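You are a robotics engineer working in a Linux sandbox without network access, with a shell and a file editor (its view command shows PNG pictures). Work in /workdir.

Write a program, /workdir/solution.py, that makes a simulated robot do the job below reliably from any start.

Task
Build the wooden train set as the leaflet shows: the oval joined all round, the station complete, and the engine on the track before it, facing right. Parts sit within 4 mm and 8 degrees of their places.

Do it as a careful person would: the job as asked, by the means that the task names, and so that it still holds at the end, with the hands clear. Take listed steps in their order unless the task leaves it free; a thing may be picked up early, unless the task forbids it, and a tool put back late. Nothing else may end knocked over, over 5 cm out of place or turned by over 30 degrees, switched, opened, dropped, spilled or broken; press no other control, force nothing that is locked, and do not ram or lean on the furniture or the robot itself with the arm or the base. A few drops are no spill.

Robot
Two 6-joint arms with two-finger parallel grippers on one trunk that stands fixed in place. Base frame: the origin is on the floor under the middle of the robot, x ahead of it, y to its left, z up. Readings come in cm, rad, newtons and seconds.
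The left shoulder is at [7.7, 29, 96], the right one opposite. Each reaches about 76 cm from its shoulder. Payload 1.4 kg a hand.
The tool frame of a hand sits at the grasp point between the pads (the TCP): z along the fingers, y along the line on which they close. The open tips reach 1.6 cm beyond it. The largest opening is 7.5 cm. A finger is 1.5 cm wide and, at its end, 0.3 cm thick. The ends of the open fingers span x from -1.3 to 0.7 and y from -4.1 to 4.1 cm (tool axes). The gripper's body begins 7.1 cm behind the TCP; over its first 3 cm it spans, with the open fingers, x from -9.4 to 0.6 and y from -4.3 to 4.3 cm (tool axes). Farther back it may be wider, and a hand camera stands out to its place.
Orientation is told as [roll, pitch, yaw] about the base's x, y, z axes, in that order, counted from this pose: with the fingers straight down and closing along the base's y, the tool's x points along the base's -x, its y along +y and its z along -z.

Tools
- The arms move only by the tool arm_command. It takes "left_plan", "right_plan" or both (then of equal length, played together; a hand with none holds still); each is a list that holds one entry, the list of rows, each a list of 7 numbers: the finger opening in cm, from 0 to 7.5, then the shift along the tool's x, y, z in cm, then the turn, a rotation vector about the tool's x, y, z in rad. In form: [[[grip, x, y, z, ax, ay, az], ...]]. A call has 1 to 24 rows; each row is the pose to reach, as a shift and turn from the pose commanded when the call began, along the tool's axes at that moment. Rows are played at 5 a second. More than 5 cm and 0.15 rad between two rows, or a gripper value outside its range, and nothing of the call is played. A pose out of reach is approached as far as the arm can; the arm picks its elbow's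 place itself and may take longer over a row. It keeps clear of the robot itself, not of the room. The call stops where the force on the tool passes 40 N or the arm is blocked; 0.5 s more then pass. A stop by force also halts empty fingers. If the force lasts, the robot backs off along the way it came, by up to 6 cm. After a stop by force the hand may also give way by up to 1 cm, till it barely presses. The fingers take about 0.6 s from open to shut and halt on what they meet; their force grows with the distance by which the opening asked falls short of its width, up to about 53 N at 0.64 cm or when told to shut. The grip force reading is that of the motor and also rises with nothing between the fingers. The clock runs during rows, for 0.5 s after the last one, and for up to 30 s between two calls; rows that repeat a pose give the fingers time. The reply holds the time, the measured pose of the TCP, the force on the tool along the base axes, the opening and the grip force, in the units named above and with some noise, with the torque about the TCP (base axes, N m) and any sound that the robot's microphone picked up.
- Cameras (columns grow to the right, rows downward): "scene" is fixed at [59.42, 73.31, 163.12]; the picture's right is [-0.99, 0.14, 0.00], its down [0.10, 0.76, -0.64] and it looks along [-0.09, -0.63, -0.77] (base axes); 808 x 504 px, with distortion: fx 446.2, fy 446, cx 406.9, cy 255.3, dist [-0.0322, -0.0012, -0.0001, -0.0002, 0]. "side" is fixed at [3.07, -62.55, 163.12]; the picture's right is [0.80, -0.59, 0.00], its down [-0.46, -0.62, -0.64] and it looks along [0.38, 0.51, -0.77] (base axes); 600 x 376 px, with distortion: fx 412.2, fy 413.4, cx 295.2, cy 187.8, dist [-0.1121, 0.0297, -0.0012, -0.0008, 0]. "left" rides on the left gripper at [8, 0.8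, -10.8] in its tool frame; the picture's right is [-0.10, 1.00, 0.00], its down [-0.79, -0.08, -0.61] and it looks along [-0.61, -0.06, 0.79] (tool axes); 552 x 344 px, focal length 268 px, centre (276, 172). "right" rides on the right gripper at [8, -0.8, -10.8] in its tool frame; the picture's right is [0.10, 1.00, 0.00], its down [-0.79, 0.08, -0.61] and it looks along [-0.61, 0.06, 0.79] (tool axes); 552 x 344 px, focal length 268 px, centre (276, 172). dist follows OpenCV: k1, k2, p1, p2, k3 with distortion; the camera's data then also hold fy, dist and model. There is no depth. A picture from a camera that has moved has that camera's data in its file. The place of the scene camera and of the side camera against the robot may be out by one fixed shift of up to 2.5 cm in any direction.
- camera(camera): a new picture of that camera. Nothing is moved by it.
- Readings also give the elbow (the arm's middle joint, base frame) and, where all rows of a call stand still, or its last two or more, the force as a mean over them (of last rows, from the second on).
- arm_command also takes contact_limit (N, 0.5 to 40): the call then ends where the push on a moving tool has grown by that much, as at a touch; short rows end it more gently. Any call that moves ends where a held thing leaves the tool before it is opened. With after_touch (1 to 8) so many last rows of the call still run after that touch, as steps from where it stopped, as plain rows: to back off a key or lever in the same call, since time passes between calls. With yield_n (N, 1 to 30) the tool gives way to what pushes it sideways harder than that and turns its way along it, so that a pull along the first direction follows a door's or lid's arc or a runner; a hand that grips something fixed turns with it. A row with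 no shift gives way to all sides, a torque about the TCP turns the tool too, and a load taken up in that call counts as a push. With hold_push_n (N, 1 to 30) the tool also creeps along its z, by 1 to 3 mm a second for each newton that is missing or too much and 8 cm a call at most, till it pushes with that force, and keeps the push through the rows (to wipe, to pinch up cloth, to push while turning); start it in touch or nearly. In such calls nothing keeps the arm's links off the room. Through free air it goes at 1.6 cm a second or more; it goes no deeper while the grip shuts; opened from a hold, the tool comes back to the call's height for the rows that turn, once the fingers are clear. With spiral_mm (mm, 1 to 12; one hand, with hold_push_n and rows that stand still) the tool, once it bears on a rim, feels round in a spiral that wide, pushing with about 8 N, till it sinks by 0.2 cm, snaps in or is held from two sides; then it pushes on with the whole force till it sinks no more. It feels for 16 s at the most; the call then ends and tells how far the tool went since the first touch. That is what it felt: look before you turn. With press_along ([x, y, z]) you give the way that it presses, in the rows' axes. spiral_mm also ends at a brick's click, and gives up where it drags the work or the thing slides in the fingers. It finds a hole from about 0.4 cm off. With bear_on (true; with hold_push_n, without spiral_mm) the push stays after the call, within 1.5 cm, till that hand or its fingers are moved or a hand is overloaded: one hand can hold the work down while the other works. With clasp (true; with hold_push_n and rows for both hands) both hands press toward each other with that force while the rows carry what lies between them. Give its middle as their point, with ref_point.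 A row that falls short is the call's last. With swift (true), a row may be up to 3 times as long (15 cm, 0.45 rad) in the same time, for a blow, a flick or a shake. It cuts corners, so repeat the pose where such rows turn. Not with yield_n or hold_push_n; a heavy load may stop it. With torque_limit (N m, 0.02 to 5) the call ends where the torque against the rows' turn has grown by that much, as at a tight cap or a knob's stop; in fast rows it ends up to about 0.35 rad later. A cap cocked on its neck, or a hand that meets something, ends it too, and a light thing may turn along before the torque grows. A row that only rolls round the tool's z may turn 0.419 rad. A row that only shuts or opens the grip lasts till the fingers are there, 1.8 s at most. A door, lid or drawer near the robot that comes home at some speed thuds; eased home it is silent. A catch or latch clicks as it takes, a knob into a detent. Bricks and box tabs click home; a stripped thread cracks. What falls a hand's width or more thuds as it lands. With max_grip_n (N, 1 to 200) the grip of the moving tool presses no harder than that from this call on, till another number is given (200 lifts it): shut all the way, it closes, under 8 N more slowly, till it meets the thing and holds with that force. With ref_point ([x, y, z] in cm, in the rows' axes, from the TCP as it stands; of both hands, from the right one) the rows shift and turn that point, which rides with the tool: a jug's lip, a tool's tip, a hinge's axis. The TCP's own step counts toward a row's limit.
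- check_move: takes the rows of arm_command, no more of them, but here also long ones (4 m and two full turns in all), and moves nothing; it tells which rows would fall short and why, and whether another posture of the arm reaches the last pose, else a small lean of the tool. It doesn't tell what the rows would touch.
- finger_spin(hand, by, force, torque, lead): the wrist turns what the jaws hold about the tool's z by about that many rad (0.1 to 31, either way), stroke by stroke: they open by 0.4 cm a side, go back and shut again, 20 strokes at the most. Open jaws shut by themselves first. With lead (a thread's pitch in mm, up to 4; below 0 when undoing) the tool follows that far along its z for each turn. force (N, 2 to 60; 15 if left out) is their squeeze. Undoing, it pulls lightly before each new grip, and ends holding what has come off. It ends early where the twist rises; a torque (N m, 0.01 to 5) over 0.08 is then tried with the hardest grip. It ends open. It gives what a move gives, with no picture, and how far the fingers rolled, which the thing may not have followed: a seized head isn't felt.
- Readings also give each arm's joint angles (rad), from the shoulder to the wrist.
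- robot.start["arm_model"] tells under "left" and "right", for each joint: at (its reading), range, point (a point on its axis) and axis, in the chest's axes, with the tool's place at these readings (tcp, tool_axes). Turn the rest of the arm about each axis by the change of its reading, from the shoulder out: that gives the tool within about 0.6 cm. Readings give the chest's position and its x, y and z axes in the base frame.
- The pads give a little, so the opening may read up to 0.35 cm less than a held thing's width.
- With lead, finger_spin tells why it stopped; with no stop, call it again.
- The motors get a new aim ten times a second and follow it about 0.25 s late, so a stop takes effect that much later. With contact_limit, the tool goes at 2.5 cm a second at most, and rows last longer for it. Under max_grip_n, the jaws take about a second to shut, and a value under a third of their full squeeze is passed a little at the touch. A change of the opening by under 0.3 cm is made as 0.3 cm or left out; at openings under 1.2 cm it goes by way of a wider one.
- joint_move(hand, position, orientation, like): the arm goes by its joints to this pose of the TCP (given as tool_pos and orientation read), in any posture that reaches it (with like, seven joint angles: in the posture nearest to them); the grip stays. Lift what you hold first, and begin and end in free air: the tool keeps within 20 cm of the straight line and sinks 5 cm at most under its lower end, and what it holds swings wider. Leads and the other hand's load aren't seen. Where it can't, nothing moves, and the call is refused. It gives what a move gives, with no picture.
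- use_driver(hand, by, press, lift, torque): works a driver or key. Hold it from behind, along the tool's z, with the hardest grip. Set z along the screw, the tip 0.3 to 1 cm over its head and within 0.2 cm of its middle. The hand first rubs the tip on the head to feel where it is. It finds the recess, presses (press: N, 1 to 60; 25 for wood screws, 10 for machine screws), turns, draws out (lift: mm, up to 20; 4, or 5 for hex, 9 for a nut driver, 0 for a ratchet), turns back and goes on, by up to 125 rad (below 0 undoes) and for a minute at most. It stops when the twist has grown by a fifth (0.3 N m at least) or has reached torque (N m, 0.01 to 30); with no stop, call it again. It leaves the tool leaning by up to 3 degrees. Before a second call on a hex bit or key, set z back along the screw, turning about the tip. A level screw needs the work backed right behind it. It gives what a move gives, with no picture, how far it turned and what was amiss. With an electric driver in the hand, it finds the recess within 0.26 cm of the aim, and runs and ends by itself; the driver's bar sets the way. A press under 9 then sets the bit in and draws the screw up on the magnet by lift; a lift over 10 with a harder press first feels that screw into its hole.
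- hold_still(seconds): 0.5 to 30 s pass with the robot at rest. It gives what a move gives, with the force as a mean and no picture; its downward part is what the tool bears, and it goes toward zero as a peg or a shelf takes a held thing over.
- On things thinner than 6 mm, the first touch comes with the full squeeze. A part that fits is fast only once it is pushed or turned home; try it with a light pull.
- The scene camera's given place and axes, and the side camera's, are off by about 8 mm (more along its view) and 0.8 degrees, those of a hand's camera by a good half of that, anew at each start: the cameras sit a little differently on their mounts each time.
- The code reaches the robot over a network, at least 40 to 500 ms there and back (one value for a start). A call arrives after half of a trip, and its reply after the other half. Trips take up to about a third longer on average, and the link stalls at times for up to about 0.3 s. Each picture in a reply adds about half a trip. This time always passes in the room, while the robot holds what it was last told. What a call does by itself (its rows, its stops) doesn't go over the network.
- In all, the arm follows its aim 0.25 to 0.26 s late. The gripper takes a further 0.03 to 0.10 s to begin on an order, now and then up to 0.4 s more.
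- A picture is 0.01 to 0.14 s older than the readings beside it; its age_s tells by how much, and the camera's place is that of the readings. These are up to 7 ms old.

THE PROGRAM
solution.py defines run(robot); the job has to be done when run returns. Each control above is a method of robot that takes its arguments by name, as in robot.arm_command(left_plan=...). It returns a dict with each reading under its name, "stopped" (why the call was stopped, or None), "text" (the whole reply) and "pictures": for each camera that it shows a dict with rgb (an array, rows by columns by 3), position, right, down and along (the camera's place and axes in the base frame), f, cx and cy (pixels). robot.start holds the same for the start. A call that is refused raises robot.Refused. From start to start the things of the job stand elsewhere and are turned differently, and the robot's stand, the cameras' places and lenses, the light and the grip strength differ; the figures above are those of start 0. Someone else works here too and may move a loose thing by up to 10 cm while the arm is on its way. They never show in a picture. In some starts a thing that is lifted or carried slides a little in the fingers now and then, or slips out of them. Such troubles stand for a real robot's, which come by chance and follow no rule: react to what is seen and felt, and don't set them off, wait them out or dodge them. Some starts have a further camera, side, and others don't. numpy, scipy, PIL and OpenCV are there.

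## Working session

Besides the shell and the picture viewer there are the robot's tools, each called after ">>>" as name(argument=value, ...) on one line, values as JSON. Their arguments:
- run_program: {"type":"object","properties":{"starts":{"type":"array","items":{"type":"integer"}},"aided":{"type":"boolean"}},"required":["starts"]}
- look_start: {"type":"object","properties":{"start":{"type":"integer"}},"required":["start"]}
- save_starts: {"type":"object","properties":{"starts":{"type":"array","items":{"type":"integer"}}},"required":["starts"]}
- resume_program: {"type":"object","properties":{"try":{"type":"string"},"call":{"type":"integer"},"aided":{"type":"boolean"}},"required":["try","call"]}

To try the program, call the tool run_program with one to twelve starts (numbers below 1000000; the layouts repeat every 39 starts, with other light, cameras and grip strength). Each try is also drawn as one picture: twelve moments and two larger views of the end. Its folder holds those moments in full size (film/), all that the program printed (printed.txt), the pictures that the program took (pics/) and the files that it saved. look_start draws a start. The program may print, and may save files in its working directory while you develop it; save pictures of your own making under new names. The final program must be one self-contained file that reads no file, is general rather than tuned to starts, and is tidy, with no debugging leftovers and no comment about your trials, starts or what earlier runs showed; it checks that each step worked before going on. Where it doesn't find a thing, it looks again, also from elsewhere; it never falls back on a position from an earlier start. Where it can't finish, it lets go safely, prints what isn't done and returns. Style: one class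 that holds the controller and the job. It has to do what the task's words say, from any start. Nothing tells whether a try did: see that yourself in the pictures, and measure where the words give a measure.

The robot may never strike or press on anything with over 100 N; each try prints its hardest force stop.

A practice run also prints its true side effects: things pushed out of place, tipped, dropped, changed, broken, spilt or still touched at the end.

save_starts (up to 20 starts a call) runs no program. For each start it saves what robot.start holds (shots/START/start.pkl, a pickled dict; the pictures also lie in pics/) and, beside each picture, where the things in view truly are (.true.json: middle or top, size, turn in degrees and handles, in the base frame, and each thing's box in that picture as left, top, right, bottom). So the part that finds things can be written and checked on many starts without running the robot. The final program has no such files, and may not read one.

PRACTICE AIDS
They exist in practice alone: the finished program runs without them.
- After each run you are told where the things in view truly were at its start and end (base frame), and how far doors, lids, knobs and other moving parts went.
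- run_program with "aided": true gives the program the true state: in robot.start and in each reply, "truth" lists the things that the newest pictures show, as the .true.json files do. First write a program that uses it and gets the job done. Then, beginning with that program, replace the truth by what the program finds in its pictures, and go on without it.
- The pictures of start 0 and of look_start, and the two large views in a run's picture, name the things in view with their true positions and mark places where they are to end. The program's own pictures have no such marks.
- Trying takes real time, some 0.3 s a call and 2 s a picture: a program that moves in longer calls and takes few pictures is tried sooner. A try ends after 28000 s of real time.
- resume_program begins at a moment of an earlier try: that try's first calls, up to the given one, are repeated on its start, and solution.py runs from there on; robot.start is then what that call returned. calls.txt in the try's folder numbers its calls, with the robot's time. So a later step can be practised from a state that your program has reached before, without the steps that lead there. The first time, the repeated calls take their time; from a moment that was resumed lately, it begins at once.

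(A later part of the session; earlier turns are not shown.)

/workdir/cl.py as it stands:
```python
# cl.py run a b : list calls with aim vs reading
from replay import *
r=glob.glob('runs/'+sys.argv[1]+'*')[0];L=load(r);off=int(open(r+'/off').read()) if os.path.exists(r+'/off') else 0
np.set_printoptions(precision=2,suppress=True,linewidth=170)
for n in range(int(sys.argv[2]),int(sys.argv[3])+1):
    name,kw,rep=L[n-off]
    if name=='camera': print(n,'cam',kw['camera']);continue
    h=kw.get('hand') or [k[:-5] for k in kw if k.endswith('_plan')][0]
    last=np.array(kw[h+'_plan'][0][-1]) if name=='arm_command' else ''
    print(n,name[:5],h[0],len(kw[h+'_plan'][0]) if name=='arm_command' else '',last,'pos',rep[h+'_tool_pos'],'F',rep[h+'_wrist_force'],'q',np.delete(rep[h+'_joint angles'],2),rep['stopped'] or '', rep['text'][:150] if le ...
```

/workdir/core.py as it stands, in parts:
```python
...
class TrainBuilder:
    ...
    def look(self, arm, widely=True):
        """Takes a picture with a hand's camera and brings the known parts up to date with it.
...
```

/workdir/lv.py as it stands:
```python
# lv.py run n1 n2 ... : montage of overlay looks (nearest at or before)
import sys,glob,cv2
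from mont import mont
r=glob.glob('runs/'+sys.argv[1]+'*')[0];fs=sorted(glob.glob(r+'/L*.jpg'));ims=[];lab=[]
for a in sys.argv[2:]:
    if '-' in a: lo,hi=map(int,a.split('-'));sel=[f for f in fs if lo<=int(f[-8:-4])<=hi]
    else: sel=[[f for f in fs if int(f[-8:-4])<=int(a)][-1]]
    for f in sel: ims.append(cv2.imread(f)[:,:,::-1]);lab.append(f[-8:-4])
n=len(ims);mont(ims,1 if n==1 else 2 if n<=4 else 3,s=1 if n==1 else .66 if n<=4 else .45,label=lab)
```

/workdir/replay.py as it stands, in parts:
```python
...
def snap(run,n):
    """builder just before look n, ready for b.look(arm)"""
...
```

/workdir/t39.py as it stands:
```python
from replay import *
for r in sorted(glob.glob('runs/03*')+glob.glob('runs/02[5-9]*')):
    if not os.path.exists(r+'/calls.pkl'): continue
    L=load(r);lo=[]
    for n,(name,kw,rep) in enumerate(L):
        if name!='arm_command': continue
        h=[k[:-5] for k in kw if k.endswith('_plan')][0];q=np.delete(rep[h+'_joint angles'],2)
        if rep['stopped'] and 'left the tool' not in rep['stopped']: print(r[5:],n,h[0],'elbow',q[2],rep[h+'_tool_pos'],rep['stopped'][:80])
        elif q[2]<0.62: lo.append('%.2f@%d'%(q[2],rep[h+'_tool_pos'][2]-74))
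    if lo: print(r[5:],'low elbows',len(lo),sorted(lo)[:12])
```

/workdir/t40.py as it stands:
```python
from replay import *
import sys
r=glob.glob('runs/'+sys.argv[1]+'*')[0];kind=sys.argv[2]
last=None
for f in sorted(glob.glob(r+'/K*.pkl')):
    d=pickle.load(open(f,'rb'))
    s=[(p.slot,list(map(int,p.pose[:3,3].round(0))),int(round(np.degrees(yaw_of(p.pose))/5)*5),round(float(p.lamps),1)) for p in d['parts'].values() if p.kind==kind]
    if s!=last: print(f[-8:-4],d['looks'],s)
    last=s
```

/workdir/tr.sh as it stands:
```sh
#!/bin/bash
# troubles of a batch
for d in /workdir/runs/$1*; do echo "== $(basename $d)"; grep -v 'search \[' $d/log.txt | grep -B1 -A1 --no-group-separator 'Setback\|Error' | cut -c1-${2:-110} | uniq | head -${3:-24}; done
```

>>> run_program(starts=[129,130,131,132,133,134,135,136,137,138])

```text
start 129: the program ran to its end; ended at 784 s after 645 calls; force stops 0; side effects: none; picture: runs/042_start129/film.png
truly, at the start (base frame, cm): toy station middle [42.0, 11.5, 74.9], turned -83.0 degrees; curved track middle [59.4, -3.8, 74.6], turned -116.0 degrees; curved track middle [44.7, -6.6, 74.6], turned 164.0 degrees; curved track middle [33.5, -20.5, 74.6], turned -54.0 degrees; curved track middle [27.9, -2.2, 74.6], turned -95.0 degrees; straight track middle [43.0, -35.5, 74.6], turned 0.0 degrees; curved track middle [46.8, 32.5, 74.6], turned -101.0 degrees; curved track middle [60.6, 44.2, 74.6], turned -147.0 degrees; curved track middle [36.9, 37.8, 74.6], turned 69.0 degrees; curved track middle [30.5, 26.9, 74.6], turned 160.0 degrees; toy engine middle [28.9, 54.9, 76.6], turned -12.0 degrees; roof post middle [50.2, -17.1, 77.0], turned 82.0 degrees; roof post middle [64.6, -37.7, 77.0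], turned -91.0 degrees; toy signal middle [59.2, -24.1, 77.5], turned -114.0 degrees; toy tree middle [27.7, 37.9, 77.3], turned -44.0 degrees; toy tree middle [60.6, -14.1, 77.3], turned -7.0 degrees
truly, at the end (base frame, cm): toy station middle [31.7, -6.2, 74.9], turned -91.0 degrees; curved track middle [28.2, 4.5, 74.6], turned -115.0 degrees; curved track middle [40.9, -22.5, 74.6], turned 21.0 degrees; curved track middle [33.3, -22.6, 74.6], turned -24.0 degrees; curved track middle [27.9, -17.5, 74.6], turned -69.0 degrees; straight track middle [47.1, -5.8, 74.6], turned 89.0 degrees; curved track middle [46.0, -17.1, 74.6], turned 66.0 degrees; curved track middle [40.8, 9.9, 74.6], turned 155.0 degrees; curved track middle [33.3, 10.0, 74.6], turned -159.0 degrees; curved track middle [46.0, 4.7, 74.6], turned 111.0 degrees; toy engine middle [27.0, -6.2, 77.6], turned -91.0 degrees; roof post middle [33.0, -3.3, 77.5], turned 154.0 degrees; roof post middle [32.8, -9.3, 77.5], turned -111.0 degrees; toy signal middle [30.7, -13.7, 78.0], turned -92.0 degrees; toy tree middle [37.0, 1.2, 77.8], turned 38.0 degrees; toy tree middle [36.7, -13.8, 77.8], turned 64.0 degrees
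0 retries;  [645 t=784] END sta 0.0/0.0/0, cur 0.3/0.1/1, cur 0.5/0.1/1, cur 1.3/0.2/0, cur 1.1/0.2/1, str 0.6/0.2/0, cur 2.0/0.2/0, cur 0.6/0.1/1, cur 1.1/0.0/0, cur 0.8/0.1/0, eng 1.2/0.2/0, sig 0.8/0.1/1, tre 1.2/-0.1/0, tre 0.7/0.0/0, pos 0.3/-0.0/0, pos 0.5/0.1/0, roo 1.2/0.1/0

start 130: the program ran to its end; ended at 940 s after 662 calls; force stops 0; side effects: none; picture: runs/042_start130/film.png
truly, at the start (base frame, cm): toy station middle [46.5, 11.7, 74.9], turned 22.0 degrees; curved track middle [76.1, -12.1, 74.6], turned 126.0 degrees; curved track middle [49.2, -8.7, 74.6], turned 139.0 degrees; curved track middle [47.3, -20.1, 74.6], turned 170.0 degrees; curved track middle [36.9, -5.9, 74.6], turned -84.0 degrees; straight track middle [41.9, -32.8, 74.6], turned -1.0 degrees; curved track middle [63.6, 21.0, 74.6], turned 113.0 degrees; curved track middle [49.4, 31.8, 74.6], turned 52.0 degrees; curved track middle [55.4, 45.9, 74.6], turned 74.0 degrees; curved track middle [33.0, 31.4, 74.6], turned -91.0 degrees; toy engine middle [37.5, 55.3, 76.6], turned -111.0 degrees; roof post middle [36.5, -14.9, 77.0], turned -25.0 degrees; roof post middle [30.8, -24.0, 77.0], turned 47.0 degrees; toy signal middle [66.4, -26.7, 77.5], turned -82.0 degrees; toy tree middle [65.4, 56.2, 77.3], turned -167.0 degrees; toy tree middle [64.5, -33.5, 77.3], turned 66.0 degrees
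truly, at the end (base frame, cm): toy station middle [35.2, 6.1, 74.9], turned -90.0 degrees; curved track middle [31.2, 16.7, 74.6], turned -112.0 degrees; curved track middle [44.6, -10.0, 74.6], turned 23.0 degrees; curved track middle [36.3, 22.3, 74.6], turned -157.0 degrees; curved track middle [49.7, -4.4, 74.6], turned 68.0 degrees; straight track middle [50.6, 7.1, 74.6], turned 90.0 degrees; curved track middle [43.7, 22.6, 74.6], turned 157.0 degrees; curved track middle [37.1, -10.3, 74.6], turned -23.0 degrees; curved track middle [49.2, 17.5, 74.6], turned 113.0 degrees; curved track middle [31.7, -5.2, 74.6], turned -68.0 degrees; toy engine middle [30.4, 6.0, 77.6], turned -90.0 degrees; roof post middle [36.4, 9.1, 77.5], turned 34.0 degrees; roof post middle [36.4, 3.0, 77.5], turned -144.0 degrees; toy signal middle [34.5, -1.4, 78.0], turned -90.0 degrees; toy tree middle [40.5, -1.4, 77.8], turned -99.0 degrees; toy tree middle [40.3, 13.6, 77.8], turned 163.0 degrees
1 retries;  [662 t=940] END sta 0.0/0.0/0, cur 2.1/-1.5/2, cur 1.1/-0.0/0, cur 2.3/-0.0/1, cur 0.6/-0.1/0, str 1.6/-0.1/0, cur 0.5/-0.0/0, cur 1.4/-0.0/0, cur 1.5/-0.0/0, cur 1.0/-0.0/1, eng 0.6/0.6/0, sig 0.5/-0.1/0, tre 0.8/-0.0/0, tre 0.2/-0.0/0, pos 0.2/0.1/0, pos 0.7/0.1/0, roo 0.7/-0.2/0

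start 131: the program ran to its end; ended at 1005 s after 575 calls; force stops 0; side effects: none; picture: runs/042_start131/film.png
truly, at the start (base frame, cm): toy station middle [43.6, 3.8, 74.9], turned 65.0 degrees; curved track middle [60.4, -23.4, 74.6], turned 151.0 degrees; curved track middle [46.0, -23.3, 74.6], turned 97.0 degrees; curved track middle [37.3, -24.4, 74.6], turned -90.0 degrees; curved track middle [29.3, -25.7, 74.6], turned -78.0 degrees; straight track middle [31.2, -49.1, 74.6], turned -84.0 degrees; curved track middle [57.9, 18.6, 74.6], turned 94.0 degrees; curved track middle [49.2, 26.0, 74.6], turned -95.0 degrees; curved track middle [39.0, 29.0, 74.6], turned 77.0 degrees; curved track middle [29.0, 32.9, 74.6], turned -73.0 degrees; toy engine middle [39.3, 54.5, 76.6], turned 95.0 degrees; roof post middle [53.9, -10.9, 77.0], turned -48.0 degrees; roof post middle [41.7, -43.3, 77.0], turned 53.0 degrees; toy signal middle [41.4, -37.2, 77.5], turned -95.0 degrees; toy tree middle [49.4, 37.6, 77.3], turned 116.0 degrees; toy tree middle [36.8, -15.1, 77.3], turned -28.0 degrees
truly, at the end (base frame, cm): toy station middle [32.2, 1.7, 74.9], turned -89.0 degrees; curved track middle [32.9, 17.8, 74.6], turned -156.0 degrees; curved track middle [34.5, -14.6, 74.6], turned -20.0 degrees; curved track middle [46.9, -8.4, 74.6], turned 69.0 degrees; curved track middle [42.1, -14.1, 74.6], turned 24.0 degrees; straight track middle [47.5, 3.0, 74.6], turned 91.0 degrees; curved track middle [27.9, 12.1, 74.6], turned -110.0 degrees; curved track middle [28.9, -9.7, 74.6], turned -66.0 degrees; curved track middle [46.1, 13.6, 74.6], turned 114.0 degrees; curved track middle [40.4, 18.3, 74.6], turned 160.0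 degrees; toy engine middle [27.4, 1.5, 77.6], turned -88.0 degrees; roof post middle [33.4, -1.3, 77.5], turned 23.0 degrees; roof post middle [33.4, 4.7, 77.5], turned -38.0 degrees; toy signal middle [31.6, -5.8, 78.0], turned -88.0 degrees; toy tree middle [37.2, 9.3, 77.8], turned -68.0 degrees; toy tree middle [37.5, -5.7, 77.8], turned -74.0 degrees
4 retries;  [575 t=1004] END sta 0.0/0.0/0, cur 0.5/0.0/0, cur 0.4/-0.1/1, cur 0.6/-0.0/0, cur 1.3/0.1/1, str 0.8/0.1/1, cur 2.3/0.2/1, cur 0.7/0.1/1, cur 0.4/0.1/0, cur 1.2/0.1/1, eng 1.0/-0.2/0, sig 1.2/-0.0/0, tre 0.3/-0.1/0, tre 0.6/-0.0/0, pos 0.4/0.1/0, pos 0.5/0.1/0, roo 0.3/0.2/0

start 132: the program ran to its end; ended at 591 s after 485 calls; force stops 0; side effects: none; picture: runs/042_start132/film.png
truly, at the start (base frame, cm): toy station middle [33.5, -0.7, 74.9], turned -119.0 degrees; curved track middle [53.0, -26.8, 74.6], turned 95.0 degrees; curved track middle [43.5, -25.5, 74.6], turned 102.0 degrees; curved track middle [35.5, -25.2, 74.6], turned 90.0 degrees; curved track middle [24.6, -25.1, 74.6], turned -59.0 degrees; straight track middle [32.3, -41.1, 74.6], turned -101.0 degrees; curved track middle [57.3, 27.9, 74.6], turned -88.0 degrees; curved track middle [48.3, 22.7, 74.6], turned -84.0 degrees; curved track middle [39.7, 20.6, 74.6], turned -78.0 degrees; curved track middle [24.1, 32.7, 74.6], turned -73.0 degrees; toy engine middle [24.6, 45.9, 76.6], turned 85.0 degrees; roof post middle [51.7, -46.4, 77.0], turned 145.0 degrees; roof post middle [48.2, -36.2, 77.0], turned 69.0 degrees; toy signal middle [54.1, -36.2, 77.5], turned -75.0 degrees; toy tree middle [52.2, 40.6, 77.3], turned -115.0 degrees; toy tree middle [66.0, -36.6, 77.3], turned 160.0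 degrees
truly, at the end (base frame, cm): toy station middle [31.5, -6.2, 74.9], turned -91.0 degrees; curved track middle [33.2, -22.6, 74.6], turned -23.0 degrees; curved track middle [40.8, -22.4, 74.6], turned 21.0 degrees; curved track middle [27.8, -17.4, 74.6], turned -69.0 degrees; curved track middle [45.9, -17.0, 74.6], turned 67.0 degrees; straight track middle [46.9, -5.5, 74.6], turned 89.0 degrees; curved track middle [45.9, 5.0, 74.6], turned 112.0 degrees; curved track middle [40.5, 10.1, 74.6], turned 156.0 degrees; curved track middle [32.9, 9.9, 74.6], turned -159.0 degrees; curved track middle [27.7, 4.4, 74.6], turned -113.0 degrees; toy engine middle [26.8, -6.3, 77.5], turned -90.0 degrees; roof post middle [32.6, -9.2, 77.5], turned -39.0 degrees; roof post middle [32.8, -3.2, 77.5], turned 110.0 degrees; toy signal middle [30.6, -13.6, 78.0], turned -91.0 degrees; toy tree middle [36.8, 1.2, 77.8], turned -12.0 degrees; toy tree middle [36.6, -13.7, 77.8], turned -136.0 degrees
1 retries;  [485 t=591] END sta 0.0/0.0/0, cur 1.2/0.2/1, cur 0.5/0.1/0, cur 1.5/0.0/0, cur 1.4/-0.1/0, str 1.2/-0.1/0, cur 1.9/-0.1/0, cur 1.2/-0.1/0, cur 0.3/-0.0/0, cur 0.4/0.1/0, eng 2.7/0.0/0, sig 0.5/-0.1/1, tre 0.8/-0.1/0, tre 0.4/-0.1/0, pos 0.2/0.0/0, pos 0.2/-0.0/0, roo 1.1/0.2/0

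start 133: the program ran to its end; ended at 878 s after 638 calls; force stops 0; side effects: none; picture: runs/042_start133/film.png
truly, at the start (base frame, cm): toy station middle [41.6, 1.3, 74.9], turned -40.0 degrees; curved track middle [74.1, -32.5, 74.6], turned 21.0 degrees; curved track middle [58.9, -22.8, 74.6], turned -85.0 degrees; curved track middle [47.8, -30.9, 74.6], turned 52.0 degrees; curved track middle [37.4, -26.8, 74.6], turned -97.0 degrees; straight track middle [41.0, -48.0, 74.6], turned -27.0 degrees; curved track middle [63.9, 39.9, 74.6], turned 152.0 degrees; curved track middle [43.3, 19.8, 74.6], turned -80.0 degrees; curved track middle [50.8, 37.4, 74.6], turned 79.0 degrees; curved track middle [40.9, 33.0, 74.6], turned -108.0 degrees; toy engine middle [33.9, 58.0, 76.6], turned -18.0 degrees; roof post middle [50.1, -12.6, 77.0], turned 35.0 degrees; roof post middle [55.2, -39.3, 77.0], turned -161.0 degrees; toy signal middle [66.7, -23.7, 77.5], turned -67.0 degrees; toy tree middle [42.1, 46.5, 77.3], turned 47.0 degrees; toy tree middle [72.8, -40.6, 77.3], turned -83.0 degrees
truly, at the end (base frame, cm): toy station middle [35.0, 6.0, 74.9], turned -90.0 degrees; curved track middle [31.2, 16.5, 74.6], turned -113.0 degrees; curved track middle [36.2, 22.0, 74.6], turned -158.0 degrees; curved track middle [36.9, -10.4, 74.6], turned -23.0 degrees; curved track middle [44.4, -10.1, 74.6], turned 23.0 degrees; straight track middle [50.3, 6.9, 74.6], turned 90.0 degrees; curved track middle [43.6, 22.4, 74.6], turned 157.0 degrees; curved track middle [49.1, 17.3, 74.6], turned 113.0 degrees; curved track middle [31.3, -5.3, 74.6], turned -67.0 degrees; curved track middle [49.4, -4.6, 74.6], turned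 67.0 degrees; toy engine middle [30.2, 5.9, 77.6], turned -90.0 degrees; roof post middle [36.2, 9.0, 77.5], turned 74.0 degrees; toy signal middle [34.1, -1.6, 78.0], turned -90.0 degrees; toy tree middle [40.1, 13.6, 77.8], turned 61.0 degrees; toy tree middle [40.1, -1.5, 77.8], turned -39.0 degrees; station roof middle [36.2, 6.0, 81.0], turned -90.0 degrees
1 retries;  [638 t=878] END sta 0.0/0.0/0, cur 0.8/0.0/0, cur 0.4/-0.1/0, cur 1.1/-0.1/1, cur 0.8/-0.2/1, str 0.7/-0.1/0, cur 0.9/-0.0/0, cur 0.5/-0.0/0, cur 1.1/-0.1/0, cur 1.8/0.0/1, eng 0.6/0.2/0, sig 1.5/-0.0/1, tre 0.5/-0.0/0, tre 0.9/0.0/0, pos 0.3/-0.0/0, pos 0.6/-0.0/0, roo 0.0/-0.0/0

start 134: the program ran to its end; ended at 766 s after 586 calls; force stops 0; side effects: none; picture: runs/042_start134/film.png
truly, at the start (base frame, cm): toy station middle [44.4, 9.1, 74.9], turned 4.0 degrees; curved track middle [64.7, -16.3, 74.6], turned -14.0 degrees; curved track middle [52.9, -18.3, 74.6], turned -83.0 degrees; curved track middle [41.7, -8.1, 74.6], turned -94.0 degrees; curved track middle [33.3, -5.5, 74.6], turned -66.0 degrees; straight track middle [45.4, -31.0, 74.6], turned -21.0 degrees; curved track middle [62.6, 31.7, 74.6], turned -47.0 degrees; curved track middle [51.9, 43.2, 74.6], turned -95.0 degrees; curved track middle [38.5, 46.4, 74.6], turned 78.0 degrees; curved track middle [37.8, 32.9, 74.6], turned -138.0 degrees; toy engine middle [35.0, 56.9, 76.6], turned -28.0 degrees; roof post middle [63.3, 9.9, 77.0], turned 117.0 degrees; roof post middle [36.1, -38.5, 77.0], turned -156.0 degrees; toy signal middle [63.5, -22.0, 77.5], turned -89.0 degrees; toy tree middle [62.3, 48.7, 77.3], turned -113.0 degrees; toy tree middle [69.8, -32.0, 77.3], turned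 -30.0 degrees
truly, at the end (base frame, cm): toy station middle [35.1, 5.6, 74.9], turned -89.0 degrees; curved track middle [31.0, 16.1, 74.6], turned -111.0 degrees; curved track middle [44.9, -10.3, 74.6], turned 24.0 degrees; curved track middle [37.3, -10.8, 74.6], turned -22.0 degrees; curved track middle [35.9, 21.8, 74.6], turned -156.0 degrees; straight track middle [50.4, 6.8, 74.6], turned 91.0 degrees; curved track middle [43.4, 22.2, 74.6], turned 159.0 degrees; curved track middle [49.7, -4.6, 74.6], turned 69.0 degrees; curved track middle [31.7, -5.9, 74.6], turned -67.0 degrees; curved track middle [49.0, 17.2, 74.6], turned 114.0 degrees; toy engine middle [30.3, 5.6, 77.6], turned -89.0 degrees; roof post middle [36.3, 2.6, 77.5], turned -128.0 degrees; roof post middle [36.3, 8.7, 77.5], turned -53.0 degrees; toy signal middle [34.4, -1.9, 78.0], turned -89.0 degrees; toy tree middle [40.2, 13.3, 77.8], turned 76.0 degrees; toy tree middle [40.4, -1.7, 77.8], turned -87.0 degrees
1 retries;  [586 t=766] END sta 0.0/0.0/0, cur 1.2/0.1/0, cur 1.1/-0.0/0, cur 1.0/0.0/0, cur 0.3/-0.0/1, str 0.5/0.1/0, cur 0.1/0.1/0, cur 0.8/0.1/0, cur 0.8/0.1/0, cur 0.3/0.0/0, eng 0.4/0.2/0, sig 0.6/0.0/0, tre 1.3/-0.1/0, tre 0.7/-0.1/0, pos 0.2/0.0/0, pos 0.3/0.0/0, roo 0.6/0.1/0

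start 135: the program ran to its end; ended at 710 s after 485 calls; force stops 0; side effects: none; picture: runs/042_start135/film.png
truly, at the start (base frame, cm): toy station middle [39.1, -2.5, 74.9], turned 46.0 degrees; curved track middle [59.5, -31.6, 74.6], turned -159.0 degrees; curved track middle [48.1, -28.4, 74.6], turned 74.0 degrees; curved track middle [38.2, -32.0, 74.6], turned -98.0 degrees; curved track middle [25.9, -27.4, 74.6], turned -84.0 degrees; straight track middle [37.5, -45.1, 74.6], turned -7.0 degrees; curved track middle [59.0, 18.6, 74.6], turned -86.0 degrees; curved track middle [46.6, 24.3, 74.6], turned -55.0 degrees; curved track middle [36.9, 24.2, 74.6], turned 83.0 degrees; curved track middle [27.3, 31.9, 74.6], turned -93.0 degrees; toy engine middle [26.9, 40.8, 76.6], turned -2.0 degrees; roof post middle [48.6, -46.6, 77.0], turned 169.0 degrees; roof post middle [53.3, -49.2, 77.0], turned -61.0 degrees; toy signal middle [46.8, -38.3, 77.5], turned -64.0 degrees; toy tree middle [28.5, 51.2, 77.3], turned 163.0 degrees; toy tree middle [54.7, -6.4, 77.3], turned 119.0 degrees
truly, at the end (base frame, cm): toy station middle [32.3, -4.4, 74.9], turned -89.0 degrees; curved track middle [28.2, 6.1, 74.6], turned -112.0 degrees; curved track middle [34.5, -20.8, 74.6], turned -21.0 degrees; curved track middle [28.9, -15.8, 74.6], turned -67.0 degrees; curved track middle [42.0, -20.4, 74.6], turned 23.0 degrees; straight track middle [47.6, -3.2, 74.6], turned 91.0 degrees; curved track middle [40.5, 12.2, 74.6], turned 159.0 degrees; curved track middle [33.1, 11.7, 74.6], turned -156.0 degrees; curved track middle [47.0, -14.7, 74.6], turned 70.0 degrees; curved track middle [46.1, 7.3, 74.6], turned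 113.0 degrees; toy engine middle [27.5, -4.5, 77.6], turned -89.0 degrees; roof post middle [33.4, -1.5, 77.5], turned 72.0 degrees; roof post middle [33.5, -7.5, 77.5], turned 52.0 degrees; toy signal middle [31.7, -12.0, 78.0], turned -88.0 degrees; toy tree middle [37.3, 3.2, 77.8], turned -150.0 degrees; toy tree middle [37.6, -11.8, 77.8], turned -153.0 degrees
0 retries;  [485 t=710] END sta 0.0/0.0/0, cur 0.4/0.1/0, cur 0.9/0.0/1, cur 1.5/-0.1/1, cur 1.7/-0.0/1, str 0.7/-0.1/0, cur 1.5/-0.1/0, cur 0.3/-0.1/0, cur 1.8/0.0/1, cur 0.1/0.2/0, eng 0.2/-0.0/0, sig 1.2/0.1/1, tre 0.7/-0.1/0, tre 0.5/-0.0/0, pos 0.9/0.1/0, pos 0.7/-0.0/0, roo 1.3/0.5/0

start 136: the program ran to its end; ended at 689 s after 589 calls; force stops 1, the hardest at 40 N; side effects: none; picture: runs/042_start136/film.png
truly, at the start (base frame, cm): toy station middle [49.6, -0.5, 74.9], turned 51.0 degrees; curved track middle [68.9, -24.5, 74.6], turned 154.0 degrees; curved track middle [54.7, -17.7, 74.6], turned -9.0 degrees; curved track middle [44.3, -23.1, 74.6], turned 92.0 degrees; curved track middle [30.9, -23.5, 74.6], turned -94.0 degrees; straight track middle [36.6, -42.9, 74.6], turned -17.0 degrees; curved track middle [57.0, 44.9, 74.6], turned -96.0 degrees; curved track middle [52.1, 25.6, 74.6], turned 114.0 degrees; curved track middle [43.4, 25.9, 74.6], turned 96.0 degrees; curved track middle [31.9, 24.2, 74.6], turned -73.0 degrees; toy engine middle [34.3, 38.7, 76.6], turned -118.0 degrees; roof post middle [32.5, -6.2, 77.0], turned 6.0 degrees; roof post middle [61.9, -42.0, 77.0], turned -17.0 degrees; toy signal middle [51.4, -41.6, 77.5], turned -117.0 degrees; toy tree middle [57.3, 15.9, 77.3], turned -27.0 degrees; toy tree middle [57.1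, -42.4, 77.3], turned -114.0 degrees
truly, at the end (base frame, cm): toy station middle [34.9, -5.5, 74.9], turned -90.0 degrees; curved track middle [31.1, 5.1, 74.6], turned -113.0 degrees; curved track middle [44.2, -21.6, 74.6], turned 22.0 degrees; curved track middle [36.6, -21.9, 74.6], turned -22.0 degrees; curved track middle [31.3, -16.8, 74.6], turned -68.0 degrees; straight track middle [50.1, -4.7, 74.6], turned 90.0 degrees; curved track middle [36.1, 10.6, 74.6], turned -158.0 degrees; curved track middle [43.6, 10.8, 74.6], turned 157.0 degrees; curved track middle [49.0, 5.7, 74.6], turned 113.0 degrees; curved track middle [49.3, -16.2, 74.6], turned 67.0 degrees; toy engine middle [30.1, -5.5, 77.6], turned -90.0 degrees; roof post middle [36.1, -2.5, 77.5], turned 73.0 degrees; roof post middle [36.1, -8.5, 77.5], turned 77.0 degrees; toy signal middle [34.1, -13.0, 78.0], turned -90.0 degrees; toy tree middle [40.1, -13.1, 77.8], turned -43.0 degrees; toy tree middle [40.1, 1.9, 77.8], turned -40.0 degrees
2 retries;  [589 t=689] END sta 0.0/0.0/0, cur 0.2/0.0/0, cur 0.5/0.0/1, cur 1.9/0.0/1, cur 1.4/0.0/0, str 0.5/-0.0/1, cur 1.8/-0.1/1, cur 0.6/0.0/0, cur 0.7/0.0/0, cur 0.7/0.1/1, eng 0.3/0.2/0, sig 0.2/0.1/0, tre 0.8/-0.2/0, tre 0.6/-0.0/0, pos 0.3/0.0/0, pos 0.2/0.0/0, roo 1.8/-0.1/0

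start 137: the program ran to its end; ended at 665 s after 545 calls; force stops 0; side effects: none; picture: runs/042_start137/film.png
truly, at the start (base frame, cm): toy station middle [44.3, 13.2, 74.9], turned 98.0 degrees; curved track middle [60.7, 1.8, 74.6], turned 79.0 degrees; curved track middle [41.8, -8.5, 74.6], turned 18.0 degrees; curved track middle [46.2, -19.5, 74.6], turned -63.0 degrees; curved track middle [37.2, -21.6, 74.6], turned -99.0 degrees; straight track middle [39.4, -31.0, 74.6], turned 0.0 degrees; curved track middle [61.7, 40.3, 74.6], turned -73.0 degrees; curved track middle [50.5, 39.0, 74.6], turned -70.0 degrees; curved track middle [41.4, 36.1, 74.6], turned 86.0 degrees; curved track middle [31.5, 33.6, 74.6], turned 101.0 degrees; toy engine middle [37.7, 52.3, 76.6], turned 132.0 degrees; roof post middle [54.9, -10.7, 77.0], turned -81.0 degrees; roof post middle [29.7, -37.6, 77.0], turned -134.0 degrees; toy signal middle [63.1, -27.6, 77.5], turned -90.0 degrees; toy tree middle [46.4, 53.8, 77.3], turned -70.0 degrees; toy tree middle [43.7, -42.5, 77.3], turned -10.0 degrees
truly, at the end (base frame, cm): toy station middle [35.1, 6.1, 74.9], turned -90.0 degrees; curved track middle [31.2, 16.6, 74.6], turned -114.0 degrees; curved track middle [37.1, -10.2, 74.6], turned -23.0 degrees; curved track middle [31.5, -5.3, 74.6], turned -67.0 degrees; curved track middle [44.5, -10.0, 74.6], turned 22.0 degrees; straight track middle [50.4, 7.0, 74.6], turned 90.0 degrees; curved track middle [36.3, 22.2, 74.6], turned -156.0 degrees; curved track middle [49.6, -4.5, 74.6], turned 67.0 degrees; curved track middle [49.2, 17.6, 74.6], turned 112.0 degrees; curved track middle [43.7, 22.6, 74.6], turned 158.0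 degrees; toy engine middle [30.3, 6.1, 77.6], turned -91.0 degrees; roof post middle [36.2, 3.0, 77.5], turned -11.0 degrees; roof post middle [36.3, 9.0, 77.5], turned -29.0 degrees; toy signal middle [34.4, -1.4, 78.0], turned -89.0 degrees; toy tree middle [40.3, 13.6, 77.8], turned -93.0 degrees; toy tree middle [40.2, -1.3, 77.8], turned 40.0 degrees
2 retries;  [545 t=665] END sta 0.0/0.0/0, cur 0.5/0.0/1, cur 1.0/-0.0/0, cur 1.2/-0.1/0, cur 1.4/-0.1/1, str 0.6/-0.1/0, cur 1.5/0.1/1, cur 0.9/-0.0/0, cur 1.2/0.1/1, cur 0.9/0.0/1, eng 1.0/0.6/1, sig 1.0/0.0/1, tre 0.9/-0.1/0, tre 0.4/-0.1/0, pos 0.8/0.1/0, pos 0.4/0.0/0, roo 1.2/0.2/0

start 138: the program ran to its end; ended at 757 s after 539 calls; force stops 0; side effects: none; picture: runs/042_start138/film.png
truly, at the start (base frame, cm): toy station middle [31.1, 9.4, 74.9], turned 177.0 degrees; curved track middle [59.3, -22.0, 74.6], turned -87.0 degrees; curved track middle [43.0, -10.1, 74.6], turned 78.0 degrees; curved track middle [36.0, -22.7, 74.6], turned -92.0 degrees; curved track middle [28.2, -6.3, 74.6], turned -109.0 degrees; straight track middle [30.8, -33.2, 74.6], turned -7.0 degrees; curved track middle [51.9, 19.3, 74.6], turned -85.0 degrees; curved track middle [43.1, 27.6, 74.6], turned -81.0 degrees; curved track middle [33.8, 32.1, 74.6], turned 105.0 degrees; curved track middle [24.6, 33.3, 74.6], turned -97.0 degrees; toy engine middle [28.3, 50.2, 76.6], turned 15.0 degrees; roof post middle [64.2, -6.6, 77.0], turned -143.0 degrees; roof post middle [43.9, -18.2, 77.0], turned 139.0 degrees; toy signal middle [47.5, -19.8, 77.5], turned -70.0 degrees; toy tree middle [43.2, 56.1, 77.3], turned 114.0 degrees; toy tree middle [55.6, -2.6, 77.3], turned -77.0 degrees
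truly, at the end (base frame, cm): toy station middle [30.9, -3.8, 74.9], turned -90.0 degrees; curved track middle [45.4, -14.3, 74.6], turned 68.0 degrees; curved track middle [27.3, -15.2, 74.6], turned -67.0 degrees; curved track middle [32.9, -20.3, 74.6], turned -22.0 degrees; curved track middle [40.3, -19.9, 74.6], turned 22.0 degrees; straight track middle [46.2, -2.9, 74.6], turned 90.0 degrees; curved track middle [32.0, 12.4, 74.6], turned -158.0 degrees; curved track middle [39.4, 12.7, 74.6], turned 157.0 degrees; curved track middle [45.0, 7.6, 74.6], turned 113.0 degrees; curved track middle [26.9, 6.8, 74.6], turned -112.0 degrees; toy engine middle [26.1, -3.6, 77.6], turned -90.0 degrees; roof post middle [32.1, -6.9, 77.5], turned -18.0 degrees; roof post middle [32.0, -0.9, 77.5], turned 5.0 degrees; toy signal middle [30.1, -11.3, 78.0], turned -89.0 degrees; toy tree middle [36.0, 3.8, 77.8], turned -164.0 degrees; toy tree middle [36.1, -11.3, 77.8], turned 137.0 degrees
1 retries;  [539 t=757] END sta 0.0/0.0/0, cur 0.6/0.1/1, cur 0.8/0.0/0, cur 0.7/0.1/0, cur 0.8/-0.0/0, str 0.7/-0.1/0, cur 1.0/-0.1/1, cur 1.1/-0.1/0, cur 1.1/-0.1/0, cur 1.1/0.1/1, eng 2.7/-0.0/0, sig 0.6/-0.0/1, tre 1.0/-0.1/0, tre 0.5/-0.1/0, pos 0.3/0.0/0, pos 0.4/-0.0/0, roo 0.6/0.0/0
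```

```bash
cd /workdir; for f in runs/04[0-2]_start*/log.txt runs/039_start*/log.txt; do echo -n "$(basename $(dirname $f)) "; grep "peck engine\|after engine" $f | tail -2 | sed 's/.*\(peck\|after\) engine . d=\(\[[^]]*\]\).*/\1\2/' | tr '\n' ' '; tail -1 $f | grep -o "eng [^,]*"; done; ./tr.sh 042 120 30 | grep "==\|Setback" | cut -c1-120; python3 t39.py | grep "^042"
```

```text
040_start78 peck[-0.3 -0.3  0.6] after[-0.6 -0.  -0.5] eng 1.2/-0.0/0
040_start83 peck[ 0.8 -0.5 -0. ] after[ 0.7 -0.3 -0.4] eng 0.9/0.1/0
040_start84 peck[0.3 0.8 0.2] after[ 0.3  1.5 -1. ] eng 0.5/0.0/1
040_start85 peck[ 0.6 -0.8  1.2] after[ 0.5 -0.6 -0.4] eng 1.1/0.1/0
040_start86 peck[ 0.1 -0.5  0.1] after[ 0.1  0.1 -0.7] eng 0.4/0.1/0
040_start87 peck[-0.8  0.3  0.5] after[-0.7  0.5 -0.5] eng 2.7/0.9/0
040_start88 peck[0.3 0.2 0.1] after[ 0.4  0.1 -0.3] eng 0.4/0.1/0
040_start89 peck[-0.2 -0.6  0.6] after[-0.2 -0.1 -0.8] eng 0.3/0.1/1
041_start113 peck[ 1.1 -1.8  1.5] after[ 1.1 -1.7 -0. ] eng 2.7/0.1/2
041_start81 peck[0.5 0.3 0. ] after[ 0.4  0.5 -0.5] eng 1.1/0.1/1
041_start86 peck[ 1.  -0.5  0.4] after[ 0.1  0.  -0.7] eng 1.0/0.1/1
042_start129 peck[-0.3 -0.2  0.8] after[ 0.3 -0.6  0.3] eng 1.2/0.2/0
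042_start130 peck[-0.9 -0.8  0.6] after[-0.7 -0.8 -0.2] eng 0.6/0.6/0
042_start131 peck[ 0.3 -1.3  0.5] after[ 0.2 -0.7 -1.3] eng 1.0/-0.2/0
042_start132 peck[ 0.7 -1.6  1.5] after[ 0.7 -2.   0.5] eng 2.7/0.0/0
042_start133 peck[ 0.5 -0.8 -0.4] after[ 0.4 -0.3 -1. ] eng 0.6/0.2/0
042_start134 peck[-0.1 -0.2  1.1] after[-0.2  0.3 -0.5] eng 0.4/0.2/0
042_start135 peck[ 0.3 -0.4 -0.3] after[ 0.3  0.1 -1. ] eng 0.2/-0.0/0
042_start136 peck[-0.2 -0.   0.3] after[-0.2  0.1 -0.3] eng 0.3/0.2/0
042_start137 peck[ 0.  -0.5  1.1] after[-0.3  0.  -0.4] eng 1.0/0.6/1
042_start138 peck[-0.3  1.8 -0.2] after[-0.2  2.8 -0.6] eng 2.7/-0.0/0
039_start103 peck[-0.5  0.4  0.2] after[-0.2  0.6 -0.5] eng 0.3/0.1/0
039_start107 peck[-0.9 -0.1  0.3] after[-0.7  0.  -0.5] eng 0.9/0.0/0
039_start108 peck[-0.5 -0.4  0.2] after[-0.6  0.2 -1. ] eng 0.7/0.1/0
039_start113 peck[ 0.  -0.6  1.4] after[ 0.  -1.   0.1] eng 1.4/0.0/0
039_start79 peck[0.1 1.  0.4] after[ 0.5  1.1 -0.1] eng 1.4/0.4/1
039_start80 peck[-0.4  2.3  0.6] after[-0.2  2.5 -0.1] eng 2.3/0.1/0
039_start81 peck[ 0.5 -0.2  1.2] after[ 0.3 -0.5  0.4] eng 1.3/0.0/0
039_start82 peck[-0.1  0.3  0.2] after[-0.1  0.6 -0.6] eng 0.3/0.1/1
== 042_start129
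== 042_start130
Setback: the fingers did not close on the station as they should
== 042_start131
Setback: the right arm was stopped: stopped in row 2 (right hand): the held thing left the tool; the commanded pose is n
Setback: the left arm was stopped: stopped in row 5 (left hand): the held thing left the tool; the commanded pose is now
Setback: the roof is out of reach
Setback: the roof is out of reach
== 042_start132
Setback: the curve is not where it was expected
== 042_start133
Setback: the left arm was stopped: stopped in row 7 (left hand): the held thing left the tool; the commanded pose is now
== 042_start134
Setback: the fingers did not close on the station as they should
== 042_start135
== 042_start136
Setback: the right arm was stopped: stopped in row 1 (right hand): the force on the tool passed its limit at 40 N (the r
Setback: the post is not where it was expected
== 042_start137
Setback: the curve is not where it was expected
Setback: the curve is not where it was expected
== 042_start138
Setback: the right arm was stopped: stopped in row 1 (right hand): the held thing left the tool; the commanded pose is n
```

```bash
cd /workdir && grep -n -B7 -A4 "out of reach" runs/042_start131/log.txt | cut -c1-110 | head -30; python3 t40.py 042_start131 roof | tail -14 | cut -c1-120; echo; grep -n -B4 -A6 "passed its limit" runs/042_start136/log.txt | cut -c1-120; echo; grep -n -B2 -A2 "not where" runs/042_start137/log.txt | cut -c1-110
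```

```text
159-Setback: the left arm was stopped: stopped in row 5 (left hand): the held thing left the tool; the command
160-[505 t=873] lost roof [49.76 36.64  0.  ]
161-[507 t=878] doubt 16 [56.29 40.37  1.28]
162-[510 t=886] doubt 16 [56.19 40.4   1.34]
163-[513 t=894] step 16 roof [55.95 40.58] inf True False
164-[513 t=894] aside roof [55.95 40.58] inf
165-[513 t=894] drag roof inf False
166:Setback: the roof is out of reach
167-[516 t=899] doubt 16 [56.24 40.44  1.36]
168-[518 t=903] doubt 16 [56.14 40.48  1.31]
169-[520 t=907] step 16 roof [55.88 40.63] inf True False
170-[520 t=907] aside roof [55.88 40.63] inf
171-[520 t=907] drag roof inf False
172:Setback: the roof is out of reach
173-[523 t=911] doubt 16 [56.01 40.53  1.3 ]
174-[525 t=916] touch up 6 0.42
175-  [534] grip curve l d=[ 1.1 -1.3 -0.8] rot=[-0.  -0.1 -0. ] q=0.78 w=5.41
176-  [536] settle curve l d=[-0.8 -1.3  0.3] rot=[-0.  -0.2  0.1] q=0.79 w=3.96
0502 179 [(4, [59, 45, 3], 75, 0.0)]
0507 180 []
0510 181 [(4, [56, 41, 0], 60, 0.0)]
0516 183 []
0518 184 [(4, [56, 41, 0], 60, 0.0)]
0523 186 []
0525 187 [(4, [56, 41, 0], 60, 0.0)]
0529 189 [(4, [56, 40, 0], 60, 0.0)]
0538 191 [(4, [56, 41, 0], 60, 0.0)]
0540 192 [(4, [56, 40, 0], 60, 0.0)]
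0555 196 [(4, [56, 41, 3], 60, 0.0)]
0558 197 [(4, [34, 2, 8], -90, 0.0)]
0560 198 [(4, [34, 2, 7], -90, 0.0)]
0562 199 [(4, [34, 2, 6], -90, 0.0)]

150-  [470] peck tree l d=[ 0.4 -0.5  7.2] rot=[-0.1  0.1 -0. ] q=0.73 w=3.0
151-  [472] peck tree l d=[ 0.2 -0.2  0.9] rot=[-0.2  0.  -0. ] q=0.61 w=3.0
152-  [475] after tree l d=[ 0.  -0.1  0. ] rot=[0.1 0.2 0. ] q=0.81 w=4.13
153-[475 t=543] aside post [ 41.04 -32.87] 2.91
154:Setback: the right arm was stopped: stopped in row 1 (right hand): the force on the tool passed its limit at 40 N (t
155-[486 t=558] aside post [ 41.03 -32.76] 4.46
156-  [493] grip post r d=[ 0.3 -0.7 -0.2] rot=[-0.1  0.1 -0.1] q=0.89 w=2.92
157-  [496] lifted post r d=[ 0.8 -0.2  0.2] rot=[0.  0.1 0.1] q=0.89 w=1.33
158-  [500] down post r d=[-1.4 -1.3 -1. ] rot=[-0.2  0.2 -0.1] q=0.89 w=1.33
159-[503 t=577] step 14 post [ 40.39 -34.35] 0.33 True 0.0
160-  [510] grip post r d=[-0.1  0.4 -0.3] rot=[ 0.1 -0.1 -0.1] q=0.96 w=2.92

35-  [131] after curve r d=[ 0.1 -0.9  0.3] rot=[0.3 0.5 0.1] q=0.92 w=5.07
36-[131 t=156] step 4 curve [32.19 33.23] 3.3 False 0.0
37:Setback: the curve is not where it was expected
38-[139 t=171] step 4 curve [50.48 39.28] 3.22 False 0.0
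39-  [146] grip curve l d=[1.1 0.1 0.2] rot=[ 0.  -0.1 -0. ] q=1.00 w=5.39
--
158-  [505] after post r d=[-0.3 -0.2 -0. ] rot=[ 0.5 -0.1 -0. ] q=1.00 w=2.46
159-[505 t=600] touch up 7 0.39
160:Setback: the curve is not where it was expected
161-[511 t=610] step 16 roof [60.3  27.44] 3.23 True 0.0
162-  [521] grip roof l d=[ 0.6 -0.1  0.9] rot=[-0.  -0.1 -0. ] q=0.99 w=5.66
```

```bash
cd /workdir && cat > t50.py <<'EOF'
from replay import *
np.set_printoptions(precision=2,suppress=True,linewidth=150)
run,kind,lo,hi=sys.argv[1],sys.argv[2],int(sys.argv[3]),int(sys.argv[4])
for f in sorted(glob.glob(f'runs/{run}/K*.pkl')):
    n=int(f[-8:-4])
    if lo<=n<=hi:
        b,arm,pic=snap(run,n);b.look(arm)
        for p in b.parts.values():
            if p.kind==kind: print(n,arm.name[0],'pos',p.pose[:3,3],'tilt',np.degrees(p.pose[:2,2]),'rest',p.resting,'seen',p.seen==b.looks,round(p.quality,2),'dist',np.linalg.norm(p.pose[:3,3]-arm.view.pose[:3,3]).round(),'sd',np.sqrt(np.diag(b.covariance)[p.rows])*[57,57,57,1,1,1])
EOF
python3 t50.py 042_start131 roof 500 552; python3 t50.py 040_start88 roof 455 490;  python3 cl.py 042_start136 476 486 | cut -c1-170; python3 lv.py 042_start136 476-486
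```

```text
502 l pos [58.82 44.84  2.58] tilt [1.21 0.27] rest False seen True 0.96 dist 15.0 sd [0.42 0.41 0.56 0.36 0.44 0.07]
507 l pos [55.98 40.55  0.03] tilt [13.43 -8.15] rest False seen True 0.89 dist 24.0 sd [0.9  0.89 0.78 0.37 0.39 0.32]
510 l pos [55.97 40.58  0.07] tilt [ 9.74 -7.84] rest False seen True 0.84 dist 27.0 sd [0.95 1.23 0.63 0.35 0.39 0.23]
513 l pos [55.95 40.58  0.1 ] tilt [12.8  -8.25] rest False seen True 0.9 dist 24.0 sd [0.77 0.8  0.55 0.35 0.39 0.21]
516 l pos [55.93 40.63  0.11] tilt [13.63 -8.18] rest False seen True 0.9 dist 26.0 sd [0.97 0.95 0.82 0.37 0.4  0.34]
518 l pos [55.84 40.65  0.05] tilt [13.39 -7.69] rest False seen True 0.91 dist 27.0 sd [0.96 0.98 0.65 0.35 0.39 0.29]
520 l pos [55.88 40.63  0.17] tilt [14.14 -8.06] rest False seen True 0.87 dist 23.0 sd [0.75 0.73 0.56 0.35 0.39 0.18]
523 l pos [56.01 40.53  0.  ] tilt [0.02 0.  ] rest True seen True 0.97 dist 25.0 sd [0.11 0.11 0.77 0.35 0.39 0.01]
525 l pos [56.03 40.5   0.  ] tilt [ 0.02 -0.  ] rest True seen True 1.0 dist 23.0 sd [0.11 0.11 0.6  0.34 0.39 0.01]
527 l pos [56.04 40.5   0.  ] tilt [ 0.02 -0.  ] rest True seen False 1.0 dist 31.0 sd [0.11 0.11 0.6  0.34 0.39 0.01]
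529 l pos [56.02 40.5   0.  ] tilt [0.02 0.  ] rest True seen False 1.0 dist 27.0 sd [0.11 0.11 0.6  0.34 0.39 0.01]
536 l pos [56.03 40.5   0.  ] tilt [ 0.02 -0.  ] rest True seen False 1.0 dist 26.0 sd [0.11 0.11 0.6  0.34 0.39 0.01]
538 l pos [56.03 40.49  0.  ] tilt [ 0.02 -0.  ] rest True seen False 1.0 dist 26.0 sd [0.11 0.11 0.6  0.34 0.38 0.01]
540 l pos [56.05 40.49  0.  ] tilt [ 0.02 -0.  ] rest True seen False 1.0 dist 26.0 sd [0.11 0.11 0.6  0.34 0.38 0.01]
543 l pos [56.05 40.48  0.  ] tilt [ 0.02 -0.  ] rest True seen False 1.0 dist 27.0 sd [0.11 0.11 0.6  0.34 0.38 0.01]
546 l pos [56.05 40.49  0.  ] tilt [0.04 0.02] rest True seen True 0.99 dist 22.0 sd [0.11 0.11 0.53 0.34 0.38 0.01]
548 l pos [56.06 40.48  0.  ] tilt [0.06 0.05] rest True seen True 0.98 dist 18.0 sd [0.11 0.11 0.48 0.34 0.38 0.01]
456 l pos [31.73 22.44  0.  ] tilt [0.03 0.04] rest True seen True 0.95 dist 39.0 sd [0.11 0.1  1.06 0.26 0.29 0.01]
458 l pos [31.75 22.42  0.  ] tilt [0.03 0.04] rest True seen True 0.97 dist 38.0 sd [0.11 0.1  0.86 0.26 0.28 0.01]
463 l pos [31.73 22.4   0.  ] tilt [0.03 0.04] rest True seen True 0.92 dist 37.0 sd [0.11 0.1  0.77 0.26 0.28 0.01]
465 l pos [32.   23.82  0.  ] tilt [ 0.06 -0.06] rest True seen True 0.61 dist 32.0 sd [0.11 0.11 0.89 0.27 0.29 0.01]
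467 l pos [32.04 23.92  0.  ] tilt [ 0.03 -0.05] rest True seen True 0.61 dist 32.0 sd [0.11 0.11 0.93 0.27 0.3  0.01]
469 l pos [32.05 24.03  0.  ] tilt [ 0.05 -0.04] rest True seen True 0.64 dist 31.0 sd [0.11 0.11 0.85 0.27 0.31 0.01]
471 l pos [32.07 24.08 -0.  ] tilt [ 0.05 -0.04] rest True seen True 0.65 dist 31.0 sd [0.11 0.11 0.83 0.27 0.31 0.01]
474 l pos [32.04 23.76 -0.68] tilt [7.62 9.76] rest False seen True 0.95 dist 34.0 sd [1.58 1.13 1.07 0.3  0.45 0.31]
476 l pos [31.7  22.51  0.29] tilt [ 7.59 13.15] rest False seen True 0.91 dist 25.0 sd [1.35 1.17 0.68 0.27 0.29 0.17]
479 l pos [31.64 22.14  0.16] tilt [ 5.59 12.51] rest False seen True 0.89 dist 26.0 sd [1.62 1.22 0.83 0.27 0.29 0.32]
482 r pos [31.64 22.14  0.16] tilt [ 5.58 12.51] rest False seen False 0.89 dist 60.0 sd [1.62 1.22 0.83 0.27 0.29 0.32]
484 r pos [31.64 22.15  0.16] tilt [ 5.58 12.51] rest False seen False 0.89 dist 59.0 sd [1.62 1.22 0.83 0.27 0.29 0.32]
476 arm_c l 20 [  4.1   34.69  37.68 -21.24  -0.08   0.28  -0.53] pos [25.18, 41.03, 95.01] F [2.3, 0.1, 0.6] q [-0.43 -0.05  1.99  1.19  1.57 -0.43]  
477 arm_c r 10 [  2.9  -13.12  10.71  10.89   0.15  -0.8    0.37] pos [38.4, -30.37, 84.38] F [-1.0, 0.4, 1.8] q [ 0.12 -0.03  2.63 -0.22  1.92  0.36]  
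478 cam right
479 arm_c r 3 [ 2.9   4.45  0.08  4.15 -0.   -0.01 -0.  ] pos [38.35, -30.27, 78.28] F [-2.1, -0.4, 3.1] q [ 0.12  0.27  2.71 -0.61  1.92  0.37]  
480 cam right
481 arm_c r 1 [ 2.9   0.14  0.13  0.39 -0.   -0.   -0.  ] pos [38.34, -30.24, 77.75] F [-1.1, -0.1, 1.1] q [ 0.12  0.3   2.71 -0.63  1.92  0.37]  
482 arm_c r 1 [ 2.9  -0.19  0.02 -0.06 -0.   -0.    0.  ] pos [38.43, -30.25, 77.85] F [0.1, -0.5, 0.1] q [ 0.13  0.3   2.71 -0.63  1.93  0.37]  
483 arm_c r 1 [ 2.9   1.4  -0.29  0.92  0.01  0.01 -0.  ] pos [38.33, -30.32, 76.56] F [-1.3, -0.4, -0.1] q [ 0.12  0.37  2.72 -0.72  1.93  0.37] stopped in row 1 (right 
484 arm_c r 4 [ 2.9  -7.36  0.19 -6.52 -0.   -0.01  0.  ] pos [38.27, -30.25, 86.1] F [0.3, -1.2, -4.1] q [ 0.12 -0.1   2.61 -0.13  1.92  0.37]  
485 joint r   pos [38.24, -30.26, 86.06] F [0.1, -0.6, -0.2] q [ 0.12 -0.1   2.61 -0.13  1.92  0.37]  
486 cam right
```

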